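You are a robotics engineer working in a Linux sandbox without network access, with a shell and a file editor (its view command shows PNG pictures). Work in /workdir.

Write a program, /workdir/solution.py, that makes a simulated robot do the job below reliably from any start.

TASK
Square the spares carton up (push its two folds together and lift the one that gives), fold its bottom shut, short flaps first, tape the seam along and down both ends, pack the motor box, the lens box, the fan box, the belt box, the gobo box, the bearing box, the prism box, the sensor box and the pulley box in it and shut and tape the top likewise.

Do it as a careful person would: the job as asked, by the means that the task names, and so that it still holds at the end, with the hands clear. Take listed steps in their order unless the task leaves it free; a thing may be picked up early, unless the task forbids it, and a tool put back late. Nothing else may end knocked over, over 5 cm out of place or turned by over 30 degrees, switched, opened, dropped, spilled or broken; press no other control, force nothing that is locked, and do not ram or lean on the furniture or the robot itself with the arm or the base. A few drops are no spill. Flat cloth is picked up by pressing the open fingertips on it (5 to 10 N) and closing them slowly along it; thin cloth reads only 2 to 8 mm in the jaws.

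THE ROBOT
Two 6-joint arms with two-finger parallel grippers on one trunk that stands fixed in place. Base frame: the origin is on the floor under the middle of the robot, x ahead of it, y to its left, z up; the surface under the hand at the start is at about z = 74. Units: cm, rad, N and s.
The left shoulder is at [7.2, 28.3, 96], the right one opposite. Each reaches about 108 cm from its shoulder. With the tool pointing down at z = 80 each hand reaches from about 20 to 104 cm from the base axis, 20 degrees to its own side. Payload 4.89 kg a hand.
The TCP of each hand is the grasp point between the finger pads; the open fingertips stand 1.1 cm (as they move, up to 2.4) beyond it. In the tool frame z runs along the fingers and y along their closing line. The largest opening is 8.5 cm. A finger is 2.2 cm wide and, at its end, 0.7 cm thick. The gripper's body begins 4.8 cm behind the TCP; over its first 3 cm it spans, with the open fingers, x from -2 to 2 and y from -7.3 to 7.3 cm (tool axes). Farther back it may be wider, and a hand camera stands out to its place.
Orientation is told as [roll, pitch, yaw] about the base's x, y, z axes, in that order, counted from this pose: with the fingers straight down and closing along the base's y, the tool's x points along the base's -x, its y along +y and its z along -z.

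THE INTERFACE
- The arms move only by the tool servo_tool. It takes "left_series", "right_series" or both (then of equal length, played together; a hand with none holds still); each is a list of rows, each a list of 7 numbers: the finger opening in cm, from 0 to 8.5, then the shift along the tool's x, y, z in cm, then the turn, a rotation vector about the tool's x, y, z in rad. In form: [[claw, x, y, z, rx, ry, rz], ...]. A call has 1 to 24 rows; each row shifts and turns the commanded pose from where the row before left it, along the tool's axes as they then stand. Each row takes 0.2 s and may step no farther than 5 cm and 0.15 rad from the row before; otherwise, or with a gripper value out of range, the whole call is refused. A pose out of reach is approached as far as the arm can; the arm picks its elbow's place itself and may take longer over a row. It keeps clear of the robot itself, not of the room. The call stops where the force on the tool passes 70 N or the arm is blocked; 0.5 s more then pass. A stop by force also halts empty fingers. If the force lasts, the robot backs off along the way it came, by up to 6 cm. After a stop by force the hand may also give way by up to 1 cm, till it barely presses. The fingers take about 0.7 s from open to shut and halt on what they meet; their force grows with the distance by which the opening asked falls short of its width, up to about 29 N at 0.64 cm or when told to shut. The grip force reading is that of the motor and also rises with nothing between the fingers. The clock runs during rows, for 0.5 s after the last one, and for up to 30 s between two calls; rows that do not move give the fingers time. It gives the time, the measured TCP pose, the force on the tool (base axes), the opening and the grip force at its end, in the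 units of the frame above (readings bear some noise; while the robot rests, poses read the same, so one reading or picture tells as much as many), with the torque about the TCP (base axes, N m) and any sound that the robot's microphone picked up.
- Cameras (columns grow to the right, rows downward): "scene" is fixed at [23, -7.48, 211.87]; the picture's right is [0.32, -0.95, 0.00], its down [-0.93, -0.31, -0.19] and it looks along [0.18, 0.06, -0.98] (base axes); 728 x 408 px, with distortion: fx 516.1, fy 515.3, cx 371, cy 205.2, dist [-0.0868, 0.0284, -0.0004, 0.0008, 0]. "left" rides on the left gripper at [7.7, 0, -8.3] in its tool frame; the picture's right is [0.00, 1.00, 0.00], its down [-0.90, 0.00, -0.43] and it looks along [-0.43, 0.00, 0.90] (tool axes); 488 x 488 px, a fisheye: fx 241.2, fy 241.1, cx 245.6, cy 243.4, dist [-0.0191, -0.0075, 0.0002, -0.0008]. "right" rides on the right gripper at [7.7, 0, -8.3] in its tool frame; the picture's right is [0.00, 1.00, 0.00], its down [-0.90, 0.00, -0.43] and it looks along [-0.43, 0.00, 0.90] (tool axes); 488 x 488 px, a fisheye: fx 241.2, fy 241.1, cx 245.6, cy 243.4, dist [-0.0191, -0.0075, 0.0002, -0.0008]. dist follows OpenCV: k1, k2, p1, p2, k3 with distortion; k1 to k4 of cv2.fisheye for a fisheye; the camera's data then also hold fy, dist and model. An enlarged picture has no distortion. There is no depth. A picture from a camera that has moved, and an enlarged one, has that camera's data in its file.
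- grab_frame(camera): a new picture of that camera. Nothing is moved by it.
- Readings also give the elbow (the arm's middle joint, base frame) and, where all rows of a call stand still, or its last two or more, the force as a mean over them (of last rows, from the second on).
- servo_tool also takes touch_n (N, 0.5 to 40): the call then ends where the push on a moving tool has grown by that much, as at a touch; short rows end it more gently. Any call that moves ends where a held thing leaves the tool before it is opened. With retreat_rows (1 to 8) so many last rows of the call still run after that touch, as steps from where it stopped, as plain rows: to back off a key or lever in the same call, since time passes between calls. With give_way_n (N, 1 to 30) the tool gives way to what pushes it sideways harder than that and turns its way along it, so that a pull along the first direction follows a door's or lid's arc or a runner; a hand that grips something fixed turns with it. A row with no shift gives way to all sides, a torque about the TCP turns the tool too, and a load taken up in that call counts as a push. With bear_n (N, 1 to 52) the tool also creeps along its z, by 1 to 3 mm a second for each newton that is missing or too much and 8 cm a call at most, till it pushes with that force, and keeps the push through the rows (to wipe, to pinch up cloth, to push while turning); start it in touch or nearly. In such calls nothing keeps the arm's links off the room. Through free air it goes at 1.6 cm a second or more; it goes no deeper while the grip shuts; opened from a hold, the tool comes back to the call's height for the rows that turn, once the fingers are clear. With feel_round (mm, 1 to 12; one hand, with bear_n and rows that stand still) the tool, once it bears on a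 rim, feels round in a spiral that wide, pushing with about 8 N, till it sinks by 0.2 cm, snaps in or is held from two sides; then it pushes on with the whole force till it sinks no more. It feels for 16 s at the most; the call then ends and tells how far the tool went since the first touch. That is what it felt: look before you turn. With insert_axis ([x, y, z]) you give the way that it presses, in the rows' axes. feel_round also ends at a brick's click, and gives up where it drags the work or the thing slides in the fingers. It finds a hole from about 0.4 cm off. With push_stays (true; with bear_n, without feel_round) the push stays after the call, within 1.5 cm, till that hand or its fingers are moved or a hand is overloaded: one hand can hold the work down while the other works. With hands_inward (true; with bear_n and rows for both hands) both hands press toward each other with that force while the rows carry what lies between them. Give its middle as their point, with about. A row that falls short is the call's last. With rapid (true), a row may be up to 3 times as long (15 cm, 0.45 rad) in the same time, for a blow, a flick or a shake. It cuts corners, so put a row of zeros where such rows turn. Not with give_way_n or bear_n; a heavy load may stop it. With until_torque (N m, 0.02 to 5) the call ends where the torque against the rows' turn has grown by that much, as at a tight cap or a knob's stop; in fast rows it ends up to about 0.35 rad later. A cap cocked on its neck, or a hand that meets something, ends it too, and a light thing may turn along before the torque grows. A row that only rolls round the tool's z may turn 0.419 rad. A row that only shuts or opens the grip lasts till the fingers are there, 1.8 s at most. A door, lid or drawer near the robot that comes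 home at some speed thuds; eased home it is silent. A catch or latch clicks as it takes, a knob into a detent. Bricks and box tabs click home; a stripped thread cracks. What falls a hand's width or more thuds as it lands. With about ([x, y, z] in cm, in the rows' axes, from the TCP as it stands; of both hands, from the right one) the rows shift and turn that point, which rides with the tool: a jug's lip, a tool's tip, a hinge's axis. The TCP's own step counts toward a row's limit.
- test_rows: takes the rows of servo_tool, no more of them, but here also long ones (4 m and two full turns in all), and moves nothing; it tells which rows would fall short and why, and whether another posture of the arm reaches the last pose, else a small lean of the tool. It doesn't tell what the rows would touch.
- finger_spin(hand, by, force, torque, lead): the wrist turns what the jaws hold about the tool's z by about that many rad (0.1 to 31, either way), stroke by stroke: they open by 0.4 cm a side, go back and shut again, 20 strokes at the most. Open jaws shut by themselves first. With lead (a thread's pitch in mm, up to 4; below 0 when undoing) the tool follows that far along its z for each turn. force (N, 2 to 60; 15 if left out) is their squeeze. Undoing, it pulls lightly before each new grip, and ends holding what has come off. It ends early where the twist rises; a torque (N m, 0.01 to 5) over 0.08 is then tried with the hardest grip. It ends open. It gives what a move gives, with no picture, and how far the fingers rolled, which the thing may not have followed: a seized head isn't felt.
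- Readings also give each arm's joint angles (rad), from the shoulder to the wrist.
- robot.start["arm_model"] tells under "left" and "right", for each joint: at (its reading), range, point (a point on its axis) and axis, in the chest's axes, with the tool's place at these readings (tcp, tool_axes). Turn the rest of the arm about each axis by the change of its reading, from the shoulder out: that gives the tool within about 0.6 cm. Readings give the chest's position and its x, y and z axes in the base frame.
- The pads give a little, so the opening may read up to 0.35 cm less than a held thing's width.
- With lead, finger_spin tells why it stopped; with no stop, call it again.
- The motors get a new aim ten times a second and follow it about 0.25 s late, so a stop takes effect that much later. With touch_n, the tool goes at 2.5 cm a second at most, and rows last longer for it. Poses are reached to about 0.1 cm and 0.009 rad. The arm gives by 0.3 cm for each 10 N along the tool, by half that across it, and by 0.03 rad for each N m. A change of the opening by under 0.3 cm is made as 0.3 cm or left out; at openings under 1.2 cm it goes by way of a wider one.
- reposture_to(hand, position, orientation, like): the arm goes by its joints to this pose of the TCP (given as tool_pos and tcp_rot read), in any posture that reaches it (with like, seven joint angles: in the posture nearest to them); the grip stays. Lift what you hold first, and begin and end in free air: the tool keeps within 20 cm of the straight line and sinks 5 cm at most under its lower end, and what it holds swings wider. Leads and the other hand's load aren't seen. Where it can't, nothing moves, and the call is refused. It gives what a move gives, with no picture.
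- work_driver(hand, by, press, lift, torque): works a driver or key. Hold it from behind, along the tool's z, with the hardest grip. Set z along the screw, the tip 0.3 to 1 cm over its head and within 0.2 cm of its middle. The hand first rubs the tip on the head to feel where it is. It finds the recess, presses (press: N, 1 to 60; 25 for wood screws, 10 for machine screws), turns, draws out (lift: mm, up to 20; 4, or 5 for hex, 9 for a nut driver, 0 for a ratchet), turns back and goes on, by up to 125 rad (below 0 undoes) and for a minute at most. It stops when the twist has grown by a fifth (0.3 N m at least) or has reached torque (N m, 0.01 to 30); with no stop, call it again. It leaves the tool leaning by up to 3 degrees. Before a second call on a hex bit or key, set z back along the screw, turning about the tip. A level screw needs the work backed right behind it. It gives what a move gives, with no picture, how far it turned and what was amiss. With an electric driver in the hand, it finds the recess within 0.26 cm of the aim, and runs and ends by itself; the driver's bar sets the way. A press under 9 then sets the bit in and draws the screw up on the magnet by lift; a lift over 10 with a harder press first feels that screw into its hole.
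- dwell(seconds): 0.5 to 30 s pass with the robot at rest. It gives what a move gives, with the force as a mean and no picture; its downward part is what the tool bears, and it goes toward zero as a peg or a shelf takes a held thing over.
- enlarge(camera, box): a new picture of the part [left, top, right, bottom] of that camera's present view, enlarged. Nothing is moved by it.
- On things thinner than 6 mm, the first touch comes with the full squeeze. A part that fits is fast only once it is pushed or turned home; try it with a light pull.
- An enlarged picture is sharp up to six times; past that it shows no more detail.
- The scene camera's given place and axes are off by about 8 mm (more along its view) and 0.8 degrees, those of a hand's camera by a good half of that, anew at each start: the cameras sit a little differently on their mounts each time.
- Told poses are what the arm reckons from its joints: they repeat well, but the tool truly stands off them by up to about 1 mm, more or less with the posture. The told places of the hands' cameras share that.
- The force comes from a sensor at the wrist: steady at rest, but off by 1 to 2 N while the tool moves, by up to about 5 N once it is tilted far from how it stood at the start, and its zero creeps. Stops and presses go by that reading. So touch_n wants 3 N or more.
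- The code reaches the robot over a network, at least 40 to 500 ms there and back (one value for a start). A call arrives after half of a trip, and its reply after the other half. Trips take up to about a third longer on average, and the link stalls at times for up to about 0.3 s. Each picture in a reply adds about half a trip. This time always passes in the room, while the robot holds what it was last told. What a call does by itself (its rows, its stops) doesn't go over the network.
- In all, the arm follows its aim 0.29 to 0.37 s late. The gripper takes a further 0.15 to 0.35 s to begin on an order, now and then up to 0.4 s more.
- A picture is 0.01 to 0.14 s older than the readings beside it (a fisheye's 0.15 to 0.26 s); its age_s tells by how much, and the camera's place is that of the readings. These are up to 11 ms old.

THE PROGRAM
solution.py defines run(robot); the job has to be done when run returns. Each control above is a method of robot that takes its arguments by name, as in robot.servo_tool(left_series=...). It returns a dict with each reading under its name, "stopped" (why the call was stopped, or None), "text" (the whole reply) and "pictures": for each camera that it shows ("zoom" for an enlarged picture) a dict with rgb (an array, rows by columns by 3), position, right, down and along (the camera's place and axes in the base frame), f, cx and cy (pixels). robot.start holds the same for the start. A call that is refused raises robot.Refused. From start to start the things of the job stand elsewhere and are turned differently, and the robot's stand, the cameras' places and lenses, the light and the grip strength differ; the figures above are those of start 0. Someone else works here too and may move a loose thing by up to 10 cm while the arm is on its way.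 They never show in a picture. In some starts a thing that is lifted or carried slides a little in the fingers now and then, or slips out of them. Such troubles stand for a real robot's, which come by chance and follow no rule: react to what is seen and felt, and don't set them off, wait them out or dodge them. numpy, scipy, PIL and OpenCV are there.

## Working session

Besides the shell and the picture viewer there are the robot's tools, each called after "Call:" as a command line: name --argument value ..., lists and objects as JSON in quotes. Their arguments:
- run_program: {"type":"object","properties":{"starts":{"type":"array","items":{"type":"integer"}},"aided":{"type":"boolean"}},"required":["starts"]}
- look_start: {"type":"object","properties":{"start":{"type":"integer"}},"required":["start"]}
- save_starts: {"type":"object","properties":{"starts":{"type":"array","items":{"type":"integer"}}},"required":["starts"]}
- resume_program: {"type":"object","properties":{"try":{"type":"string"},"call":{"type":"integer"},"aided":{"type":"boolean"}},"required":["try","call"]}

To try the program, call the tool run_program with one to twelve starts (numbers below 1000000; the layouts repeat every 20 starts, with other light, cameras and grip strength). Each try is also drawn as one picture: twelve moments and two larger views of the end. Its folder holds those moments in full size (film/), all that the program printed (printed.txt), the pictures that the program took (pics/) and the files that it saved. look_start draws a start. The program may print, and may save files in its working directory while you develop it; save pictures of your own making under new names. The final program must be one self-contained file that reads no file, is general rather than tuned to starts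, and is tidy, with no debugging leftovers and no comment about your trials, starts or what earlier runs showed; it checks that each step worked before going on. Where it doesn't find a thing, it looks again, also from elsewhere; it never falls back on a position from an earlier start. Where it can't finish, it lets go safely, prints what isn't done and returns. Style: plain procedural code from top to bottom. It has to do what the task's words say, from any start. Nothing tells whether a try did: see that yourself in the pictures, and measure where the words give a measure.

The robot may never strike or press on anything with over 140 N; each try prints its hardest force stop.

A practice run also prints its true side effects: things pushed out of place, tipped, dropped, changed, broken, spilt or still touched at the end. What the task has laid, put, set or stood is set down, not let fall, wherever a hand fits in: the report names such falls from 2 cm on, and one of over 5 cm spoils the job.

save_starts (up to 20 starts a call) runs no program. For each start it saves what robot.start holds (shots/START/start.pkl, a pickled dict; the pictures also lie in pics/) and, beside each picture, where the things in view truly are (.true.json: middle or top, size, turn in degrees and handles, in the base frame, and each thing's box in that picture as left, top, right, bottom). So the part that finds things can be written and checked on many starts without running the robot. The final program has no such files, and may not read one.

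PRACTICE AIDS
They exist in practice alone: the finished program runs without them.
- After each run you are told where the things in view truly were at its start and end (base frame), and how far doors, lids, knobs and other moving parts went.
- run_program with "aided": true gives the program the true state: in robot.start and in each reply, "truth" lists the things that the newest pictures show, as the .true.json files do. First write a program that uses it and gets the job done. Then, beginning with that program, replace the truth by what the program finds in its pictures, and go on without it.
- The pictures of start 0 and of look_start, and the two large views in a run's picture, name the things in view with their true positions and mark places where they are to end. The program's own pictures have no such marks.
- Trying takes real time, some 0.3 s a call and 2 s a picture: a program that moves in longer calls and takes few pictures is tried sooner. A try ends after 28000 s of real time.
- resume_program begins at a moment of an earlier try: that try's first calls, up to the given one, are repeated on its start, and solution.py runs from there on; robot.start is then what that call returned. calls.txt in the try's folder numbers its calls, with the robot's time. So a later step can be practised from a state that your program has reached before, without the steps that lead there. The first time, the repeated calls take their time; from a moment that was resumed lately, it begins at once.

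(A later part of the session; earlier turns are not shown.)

View /tmp/a.png

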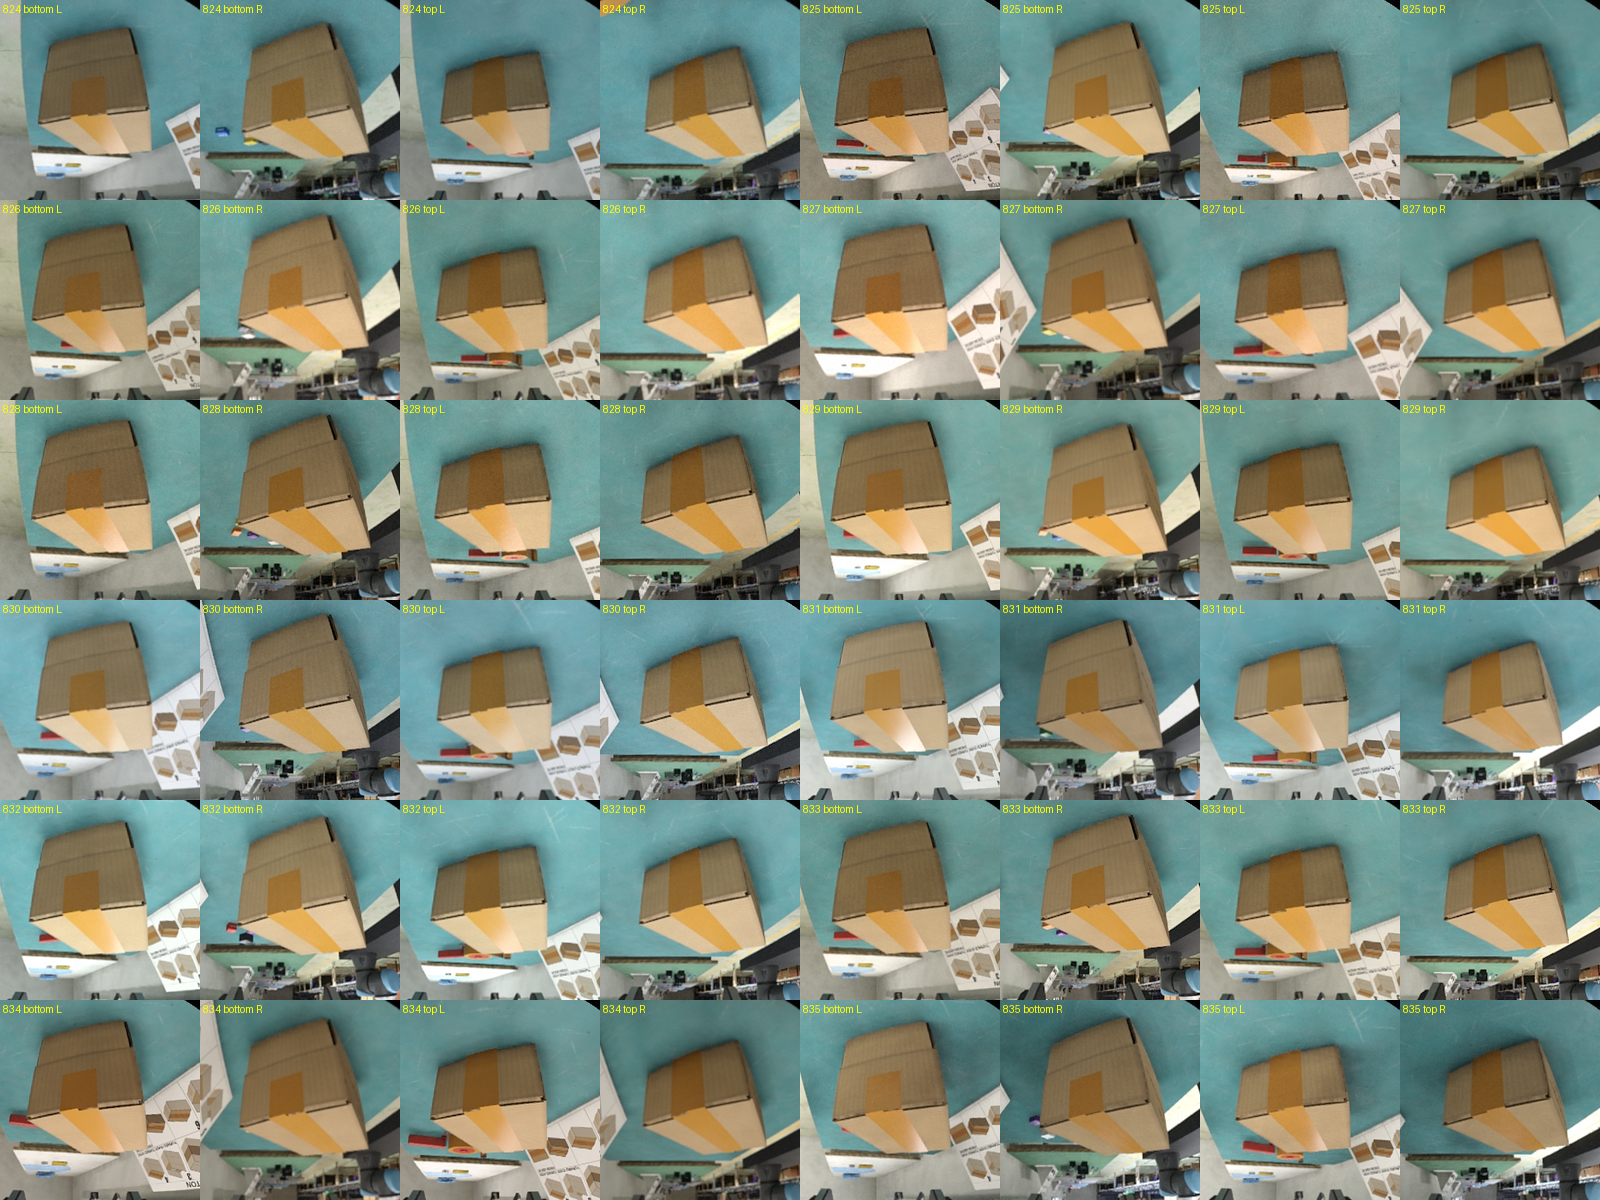

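View /tmp/b.png

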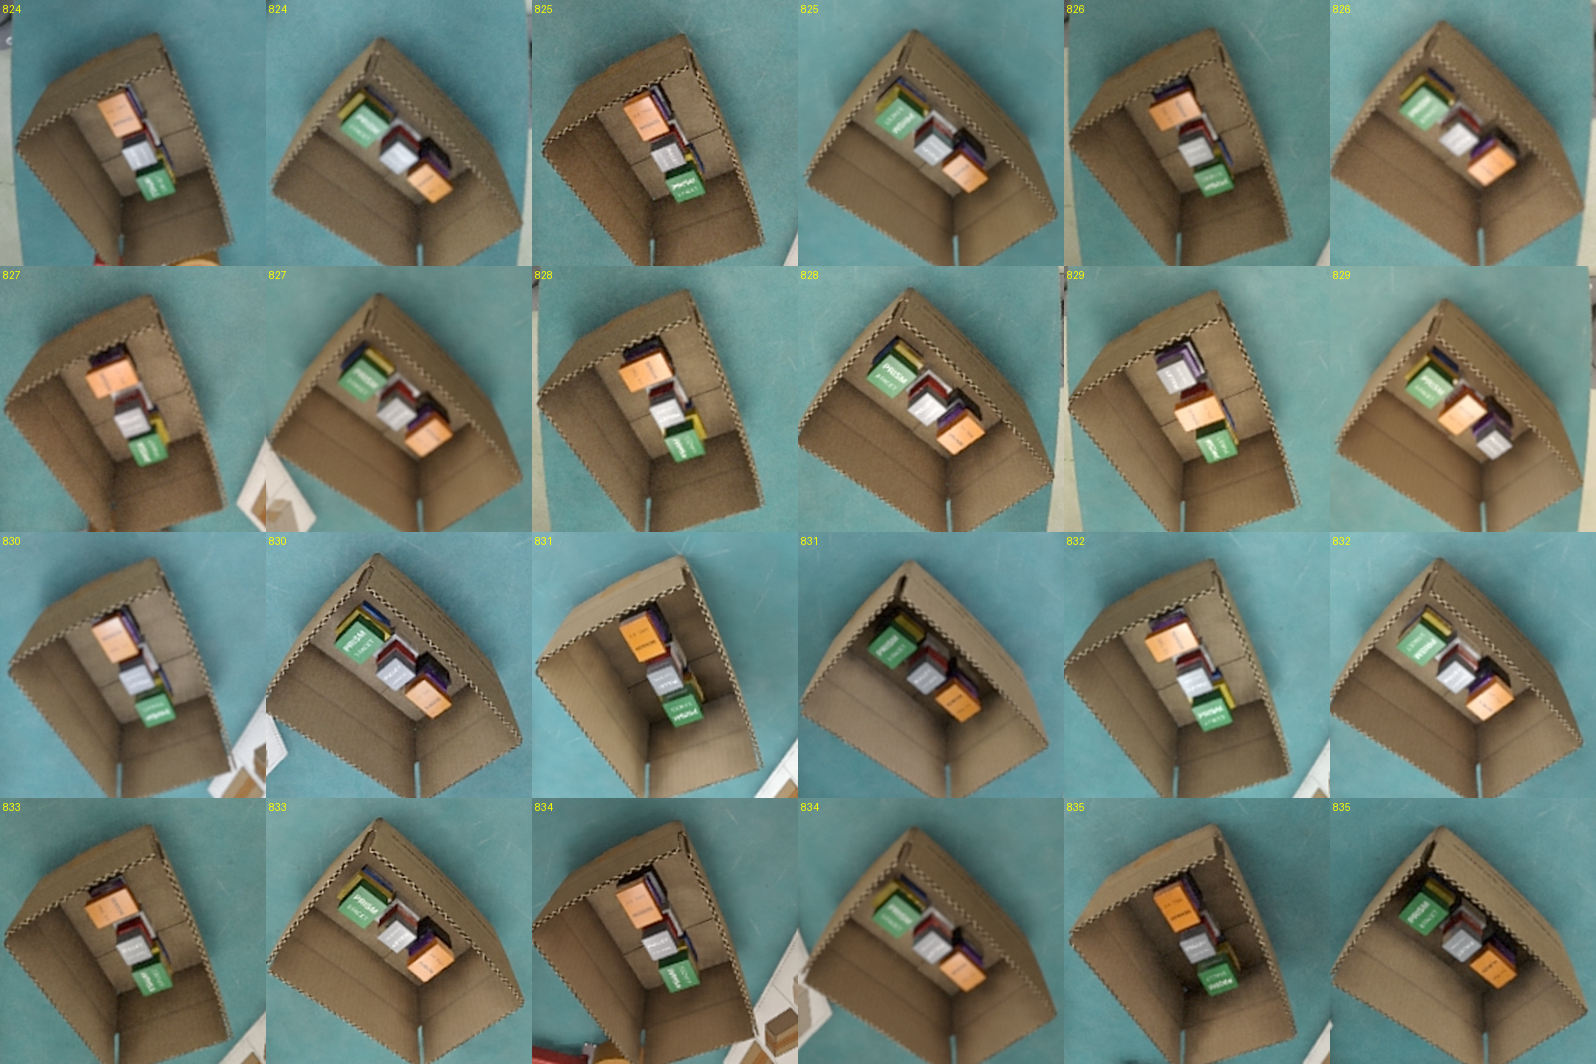

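View /tmp/c.png

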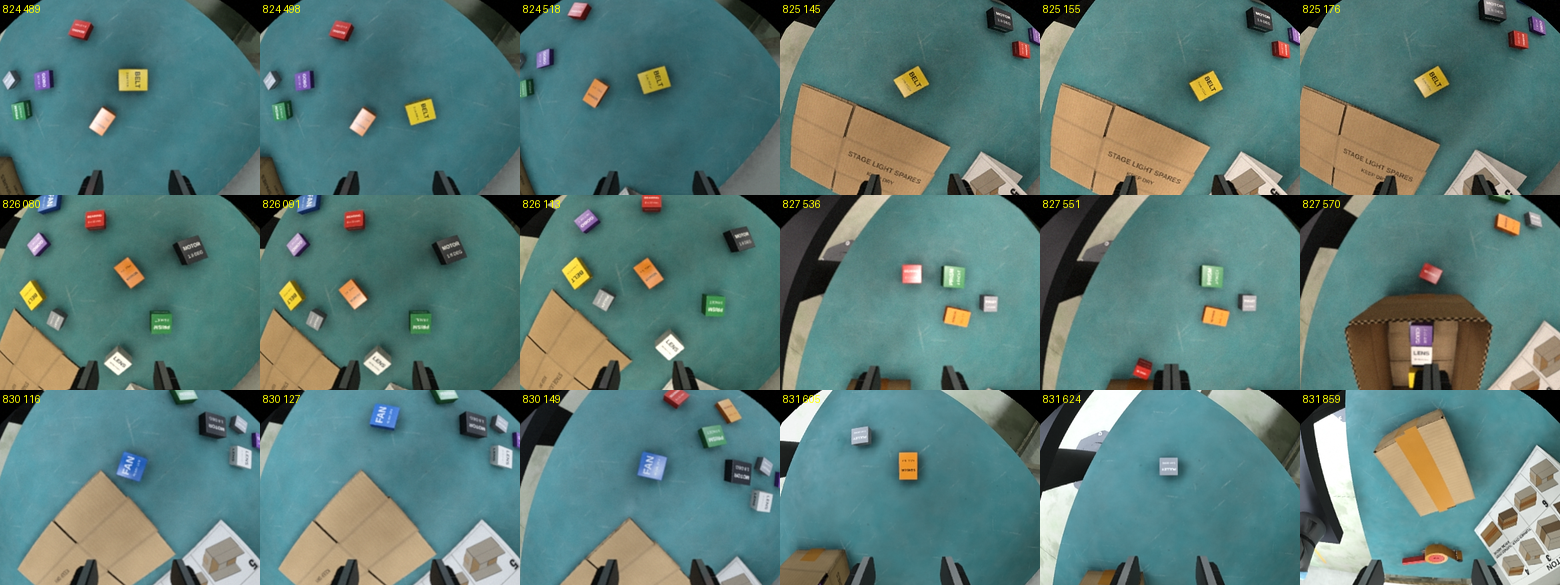

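```bash
cd /workdir; cmp solution.py dev/final129.py && echo same; ls runs | grep '^129' ; cd dev; for s in 829 830 831 833 835; do echo "== $s"; d=$(ls -d ../runs/129*_start$s* 2>/dev/null | head -1); echo $d; cat $d/printed.txt | tail -20; done
```

```text
same
129_start824
129_start825
129_start826
129_start827
129_start828
129_start829
129_start830
129_start831
129_start832
129_start833
129_start834
129_start835
== 829
../runs/129_start829
The carton is packed, and taped at the bottom and the top.
== 830
../runs/129_start830
The carton is packed, and taped at the bottom and the top.
== 831
../runs/129_start831
The carton is packed, and taped at the bottom and the top.
== 833
../runs/129_start833
The carton is packed, and taped at the bottom and the top.
== 835
../runs/129_start835
The carton is packed, and taped at the bottom and the top.
```

```bash
cd /workdir/dev; cat ls_pics.py; cat mp.py; cat searches.py; ls ../runs | tail -20
```

```text
import sys,glob,json,os
d='/workdir/runs/'+sys.argv[1]
for f in sorted(glob.glob(d+'/pics/*.json'),key=lambda f:int(os.path.basename(f).split('_')[0])):
    j=json.load(open(f)); print(os.path.basename(f)[:-5],[round(v) for v in j['position']],[round(v,2) for v in j['along']])
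import sys
from PIL import Image, ImageDraw
import glob
items=[a.split(':') for a in sys.argv[3:]]
c=int(sys.argv[1]); w=int(sys.argv[2]); fs=[]
for run,ns in items:
    for n in ns.split(','):
        g=sorted(glob.glob('/workdir/runs/%s/pics/%03d_*.png'%(run,int(n))))
        fs+= [(run[-3:]+' '+g[0].split('/')[-1][:-4],g[0])] if g else []
W=Image.new('RGB',(w*c,w*((len(fs)+c-1)//c)))
for k,(n,f) in enumerate(fs):
    im=Image.open(f).convert('RGB').resize((w,w),Image.LANCZOS); ImageDraw.Draw(im).text((3,3),n,fill=(255,255,0)); W.paste(im,((k%c)*w,(k//c)*w))
W.save('/tmp/m.png')
# for each search: the three left pictures before it and the first close look after it
import sys,glob,json,os
from PIL import Image, ImageDraw
rows=[]
for d in sorted(glob.glob('/workdir/runs/%s_start*'%sys.argv[1])):
    fs=sorted(glob.glob(d+'/pics/*_left.json'),key=lambda f:int(os.path.basename(f).split('_')[0])); J=[json.load(open(f)) for f in fs]
    for i,j in enumerate(J):
        if i>7 and j['position'][2]>119.5 and j['along'][2]<-0.94: rows.append([(d[-3:],fs[k]) for k in (i-3,i-2,i+4)])
w=260; W=Image.new('RGB',(w*6,int(w*0.75)*((len(rows)+1)//2)))
for k,r in enumerate(rows):
    for i,(n,f) in enumerate(r):
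        im=Image.open(f[:-5]+'.png').convert('RGB').crop((50,20,440,312)).resize((w,int(w*0.75)),Image.LANCZOS); ImageDraw.Draw(im).text((3,3),n+' '+os.path.basename(f)[:3],fill=(255,255,0)); W.paste(im,(((k%2)*3+i)*w,(k//2)*int(w*0.75)))
W.save('/tmp/m.png')
127_start717
127_start718
127_start719
127_start720
127_start721
127_start722
127_start723
128_start716
129_start824
129_start825
129_start826
129_start827
129_start828
129_start829
129_start830
129_start831
129_start832
129_start833
129_start834
129_start835
```

```bash
cd /workdir/dev; python3 ls_pics.py 129_start831 | tail -40; echo; for s in 829 830 833 835 832; do echo "== $s"; python3 ls_pics.py 129_start$s | grep left | awk '{printf "%s %s%s%s | ", $1,$2,$3,$4}'; echo; done
```

```text
614_right [43, -53, 122] [0.17, 0.93, -0.34]
624_left [41, 22, 106] [0.25, -0.35, -0.9]
634_right [43, -53, 122] [0.17, 0.93, -0.34]
645_left [47, 5, 117] [0.14, -0.81, -0.56]
646_right [46, -35, 117] [0.14, 0.81, -0.57]
666_right [63, -34, 112] [-0.5, 0.71, -0.49]
669_right [42, -37, 112] [0.3, 0.82, -0.49]
673_right [57, -74, 110] [-0.08, 0.64, -0.76]
676_right [56, -65, 111] [0.39, 0.19, -0.9]
681_right [49, -71, 85] [0.39, 0.2, -0.9]
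686_right [51, -63, 112] [0.27, 0.87, -0.4]
691_right [57, -41, 111] [0.68, 0.6, -0.41]
694_right [61, -47, 100] [0.59, 0.71, -0.38]
715_right [46, -23, 114] [0.82, 0.36, -0.45]
753_right [21, 14, 89] [0.99, 0.09, -0.04]
779_right [26, 7, 101] [0.92, 0.22, -0.33]
783_right [57, -41, 111] [0.69, 0.59, -0.42]
787_right [51, -63, 112] [0.27, 0.87, -0.41]
798_right [57, -74, 110] [-0.08, 0.64, -0.76]
801_right [56, -65, 111] [0.39, 0.2, -0.9]
804_right [57, -77, 120] [-0.07, 0.64, -0.76]
807_right [56, -65, 121] [0.39, 0.2, -0.9]
810_right [57, -79, 127] [-0.07, 0.65, -0.76]
813_right [56, -65, 129] [0.38, 0.2, -0.9]
817_left [52, 6, 121] [0.26, -0.0, -0.96]
818_right [66, -46, 121] [0.27, -0.0, -0.96]
822_left [41, 22, 113] [0.13, -0.73, -0.67]
823_right [55, -31, 113] [0.13, -0.72, -0.68]
826_left [28, 6, 113] [0.74, 0.0, -0.67]
827_right [42, -46, 113] [0.74, -0.0, -0.67]
830_left [41, -9, 113] [0.13, 0.72, -0.68]
831_right [55, -62, 113] [0.13, 0.72, -0.68]
852_right [57, -74, 110] [-0.08, 0.64, -0.76]
855_right [56, -65, 111] [0.38, 0.19, -0.9]
859_left [46, 5, 114] [0.14, -0.81, -0.56]
860_right [47, -35, 114] [0.14, 0.81, -0.57]
864_left [47, 5, 114] [0.14, -0.81, -0.56]
865_right [47, -35, 114] [0.14, 0.81, -0.57]
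868_left [39, 13, 94] [0.26, -0.95, -0.17]
869_right [58, -44, 94] [-0.08, 0.98, -0.17]

== 829
000_left [45,19,116] | 004_left [60,14,121] | 009_left [55,-3,107] | 013_left [50,28,108] | 018_left [38,14,104] | 022_left [58,14,103] | 027_left [50,0,108] | 032_left [55,31,107] | 046_left [54,13,106] | 063_left [43,12,106] | 080_left [44,7,105] | 097_left [73,3,106] | 113_left [60,3,107] | 128_left [51,0,106] | 143_left [70,-8,105] | 160_left [48,-3,109] | 173_left [47,5,109] | 195_left [46,5,116] | 212_left [46,5,121] | 226_left [47,4,121] | 390_left [47,4,117] | 395_left [47,4,117] | 400_left [39,13,101] | 415_left [46,5,117] | 432_left [46,4,116] | 449_left [47,5,117] | 464_left [47,5,117] | 471_left [61,20,106] | 480_left [61,20,107] | 500_left [67,15,106] | 520_left [65,28,105] | 540_left [39,22,105] | 560_left [53,27,105] | 563_left [45,27,104] | 583_left [43,15,106] | 601_left [55,14,106] | 621_left [71,22,105] | 641_left [45,29,105] | 661_left [46,5,117] | 821_left [47,5,114] | 826_left [47,5,114] | 830_left [39,13,94] | 
== 830
000_left [65,34,108] | 005_left [60,14,121] | 010_left [55,-3,107] | 015_left [50,28,108] | 020_left [38,14,104] | 025_left [58,14,103] | 030_left [50,0,108] | 035_left [55,31,107] | 049_left [38,8,105] | 066_left [57,6,106] | 084_left [64,5,105] | 100_left [41,-1,107] | 116_left [50,-3,105] | 127_left [50,-3,105] | 130_left [43,-3,104] | 135_left [60,14,121] | 138_left [49,29,113] | 142_left [36,14,113] | 145_left [49,-1,113] | 149_left [43,5,105] | 165_left [49,-8,109] | 179_left [47,5,108] | 201_left [47,5,116] | 218_left [47,5,121] | 233_left [47,5,121] | 395_left [47,5,117] | 400_left [47,5,117] | 404_left [39,13,101] | 420_left [47,5,117] | 435_left [47,5,116] | 449_left [47,5,117] | 463_left [47,5,117] | 470_left [57,14,106] | 490_left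 [66,15,106] | 510_left [56,27,105] | 530_left [35,26,105] | 533_left [28,26,104] | 553_left [69,23,105] | 573_left [39,19,106] | 593_left [48,16,106] | 612_left [48,24,105] | 615_left [40,24,104] | 635_left [62,21,106] | 656_left [47,5,117] | 814_left [47,5,114] | 819_left [47,5,114] | 823_left [39,13,94] | 
== 833
000_left [55,25,116] | 004_left [60,14,121] | 009_left [55,-3,107] | 013_left [50,28,108] | 018_left [38,14,104] | 022_left [58,14,103] | 027_left [50,0,108] | 032_left [55,31,107] | 045_left [60,9,106] | 062_left [41,6,107] | 079_left [73,3,105] | 096_left [58,2,106] | 111_left [64,-6,105] | 128_left [45,-2,109] | 142_left [47,5,109] | 164_left [46,5,116] | 181_left [47,5,121] | 196_left [46,4,121] | 358_left [47,4,117] | 363_left [48,4,117] | 367_left [40,13,101] | 383_left [46,5,117] | 399_left [47,5,116] | 415_left [47,5,117] | 430_left [47,5,117] | 437_left [44,15,107] | 457_left [59,21,106] | 465_left [59,21,106] | 485_left [49,22,105] | 505_left [54,29,105] | 525_left [64,30,105] | 545_left [64,15,106] | 564_left [54,15,106] | 584_left [68,21,105] | 593_left [69,21,105] | 613_left [35,14,106] | 634_left [46,5,117] | 789_left [47,5,114] | 794_left [47,5,114] | 798_left [39,13,94] | 
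== 835
000_left [45,18,111] | 004_left [60,14,121] | 009_left [55,-3,107] | 013_left [50,28,108] | 018_left [38,14,104] | 022_left [58,14,103] | 027_left [50,0,108] | 032_left [55,31,107] | 046_left [46,11,106] | 062_left [55,10,107] | 079_left [63,9,105] | 096_left [37,5,106] | 112_left [70,5,106] | 128_left [38,-1,106] | 144_left [50,4,109] | 158_left [47,5,109] | 173_left [47,5,109] | 194_left [46,5,116] | 210_left [46,5,121] | 225_left [47,5,121] | 386_left [47,4,117] | 391_left [47,4,117] | 395_left [39,13,101] | 411_left [46,5,117] | 426_left [46,5,117] | 440_left [46,5,117] | 454_left [47,5,117] | 461_left [55,17,107] | 481_left [69,26,106] | 501_left [58,26,105] | 521_left [64,19,105] | 541_left [72,14,105] | 561_left [44,22,106] | 580_left [47,15,106] | 600_left [39,15,105] | 609_left [39,15,105] | 629_left [36,22,105] | 649_left [47,5,117] | 804_left [47,4,114] | 810_left [47,5,114] | 814_left [38,13,94] | 
== 832
000_left [60,16,106] | 004_left [60,14,121] | 009_left [55,-3,107] | 014_left [50,28,108] | 019_left [38,14,104] | 024_left [58,14,103] | 029_left [50,0,108] | 034_left [55,31,107] | 047_left [47,10,105] | 065_left [65,9,105] | 082_left [59,7,105] | 098_left [73,6,107] | 114_left [39,3,105] | 129_left [53,-1,106] | 145_left [38,-4,106] | 161_left [43,-7,109] | 174_left [47,5,109] | 196_left [46,5,116] | 213_left [47,5,121] | 228_left [47,5,121] | 390_left [47,4,117] | 395_left [47,4,117] | 399_left [39,13,101] | 415_left [47,5,117] | 430_left [46,5,117] | 444_left [47,5,117] | 458_left [47,5,117] | 465_left [69,31,106] | 485_left [50,23,106] | 505_left [47,15,105] | 525_left [66,15,105] | 545_left [65,24,105] | 565_left [73,20,106] | 584_left [58,20,106] | 604_left [39,15,105] | 624_left [35,22,106] | 644_left [47,5,117] | 803_left [47,5,114] | 809_left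 [47,5,114] | 813_left [39,13,94] | 
```

```bash
cd /workdir/runs/129_start831; ls; sed -n '760,835p' calls.txt | cut -c1-200
```

```text
calls.txt
film
film.png
pics
printed.txt
solution.py
760 1335.9 s dwell
761 1336.1 s grab_frame
762 1336.3 s grab_frame
763 1339.2 s servo_tool
764 1340.4 s dwell
765 1340.6 s grab_frame
766 1340.9 s grab_frame
767 1343.8 s servo_tool
768 1345.0 s dwell
769 1345.1 s grab_frame
770 1345.4 s grab_frame
771 1347.5 s servo_tool
772 1350.6 s servo_tool
773 1355.3 s servo_tool
774 1360.9 s servo_tool
775 1366.5 s servo_tool
776 1368.7 s servo_tool
777 1370.5 s servo_tool
778 1375.4 s servo_tool
779 1378.0 s servo_tool
780 1380.4 s servo_tool
781 1382.0 s servo_tool
782 1387.8 s servo_tool
783 1396.8 s servo_tool
784 1402.6 s servo_tool
785 1404.2 s servo_tool
786 1406.0 s servo_tool
787 1408.5 s servo_tool
788 1411.2 s servo_tool
789 1412.4 s dwell
790 1412.6 s grab_frame
791 1415.3 s servo_tool
792 1416.5 s dwell
793 1416.7 s grab_frame
794 1418.0 s servo_tool
795 1421.2 s servo_tool
796 1422.3 s dwell
797 1422.5 s grab_frame
798 1422.8 s grab_frame
799 1424.0 s servo_tool
800 1425.2 s servo_tool
801 1426.4 s dwell
802 1426.5 s grab_frame
803 1426.8 s grab_frame
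804 1428.7 s servo_tool
805 1429.9 s dwell
806 1430.1 s grab_frame
807 1430.5 s grab_frame
808 1432.0 s servo_tool
```

```bash
cd /workdir/dev; python3 mp.py 4 360 129_start831:783,787,798,801,810,818,852,855; cp /tmp/m.png /tmp/m_831.png; python3 mp.py 4 360 129_start829:471,480,560,563 129_start830:530,533,612,615 129_start833:457,465,584,593 129_start835:600,609; cp /tmp/m.png /tmp/m_extra.png
```

```text
(no output)
```

View /tmp/m_831.png

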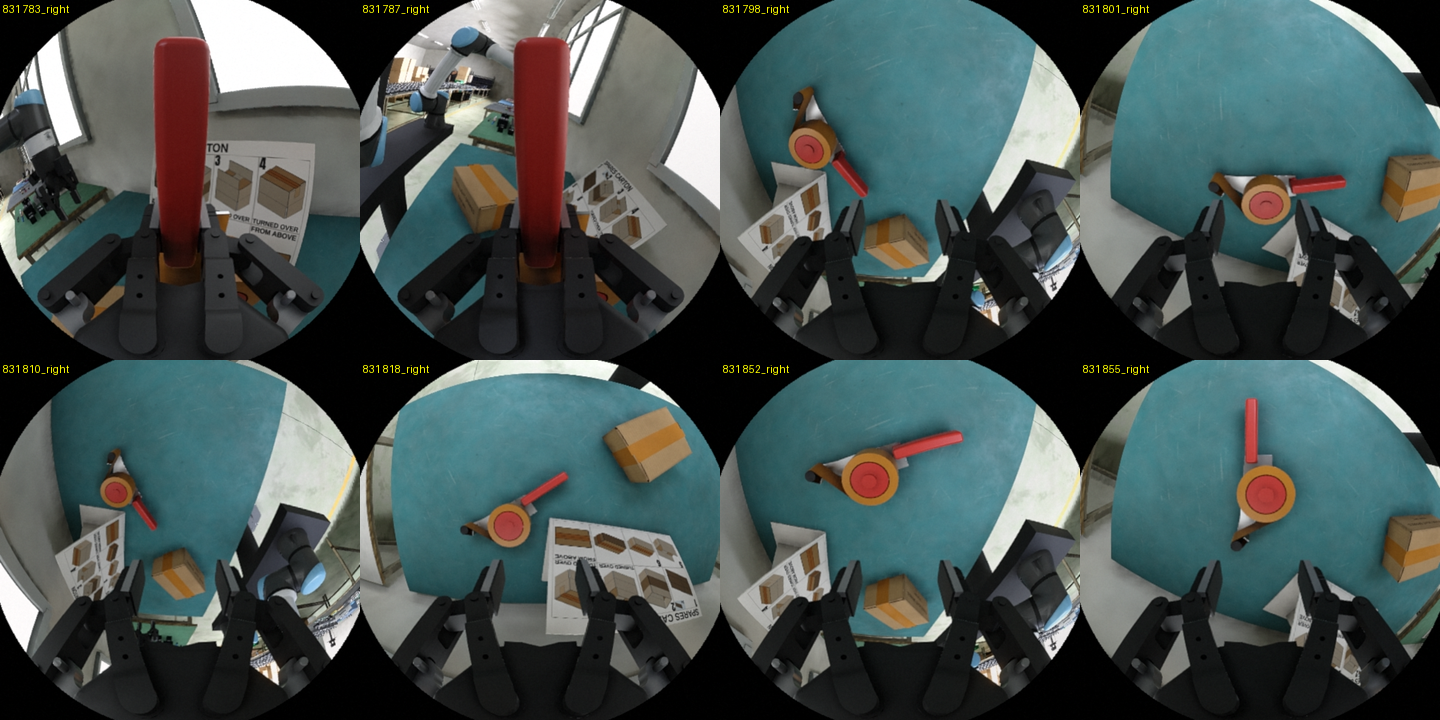

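View /tmp/m_extra.png

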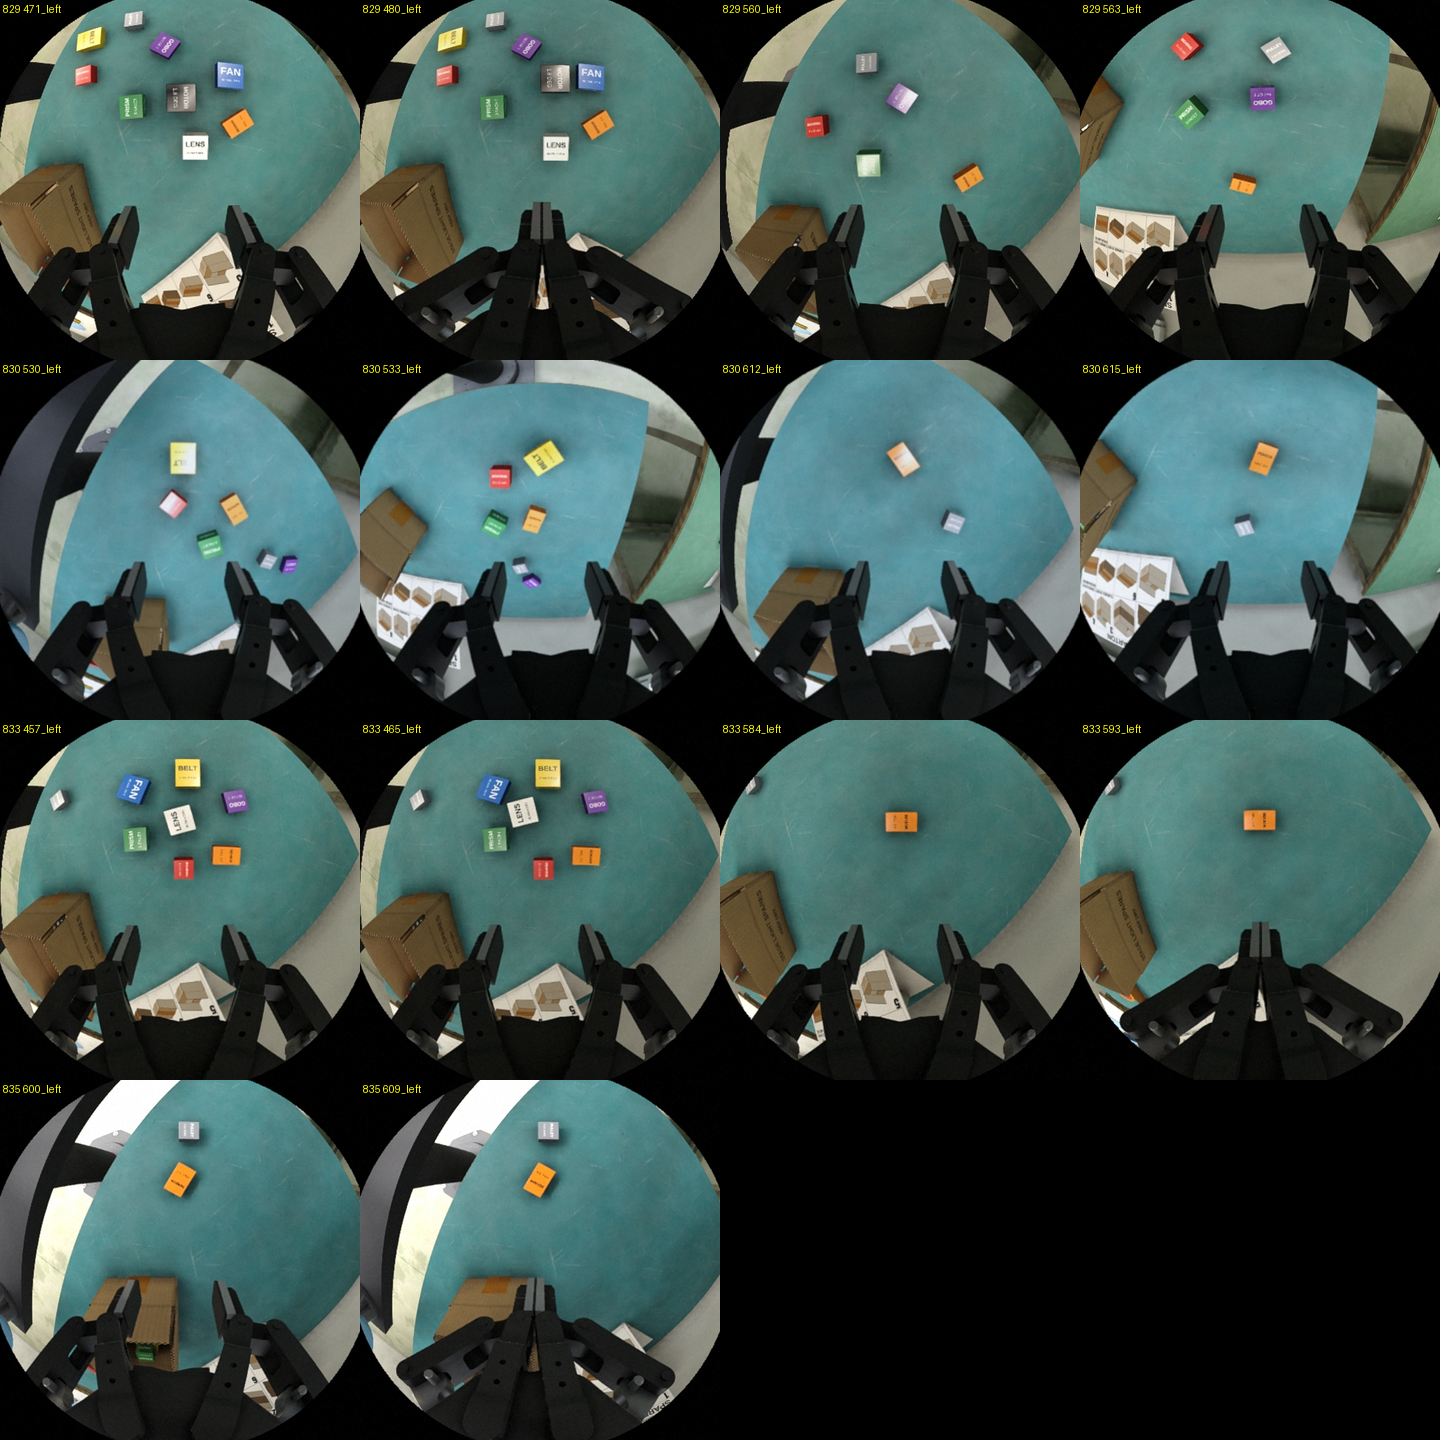

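```bash
cd /workdir; python3 -m py_compile solution.py && echo compiles; cmp solution.py runs/129_start835/solution.py && echo "identical to the version tried"; grep -nE "truth|dbg|\bopen\(|pickle|json|imread|np\.load|\.save\(" solution.py || echo "no aids, no file access"; grep -niE "#.*(start [0-9]|run [0-9]|trial|earlier run)" solution.py || echo "no trial comments"; wc -l solution.py
```

```text
compiles
identical to the version tried
no aids, no file access
no trial comments
1658 solution.py
```

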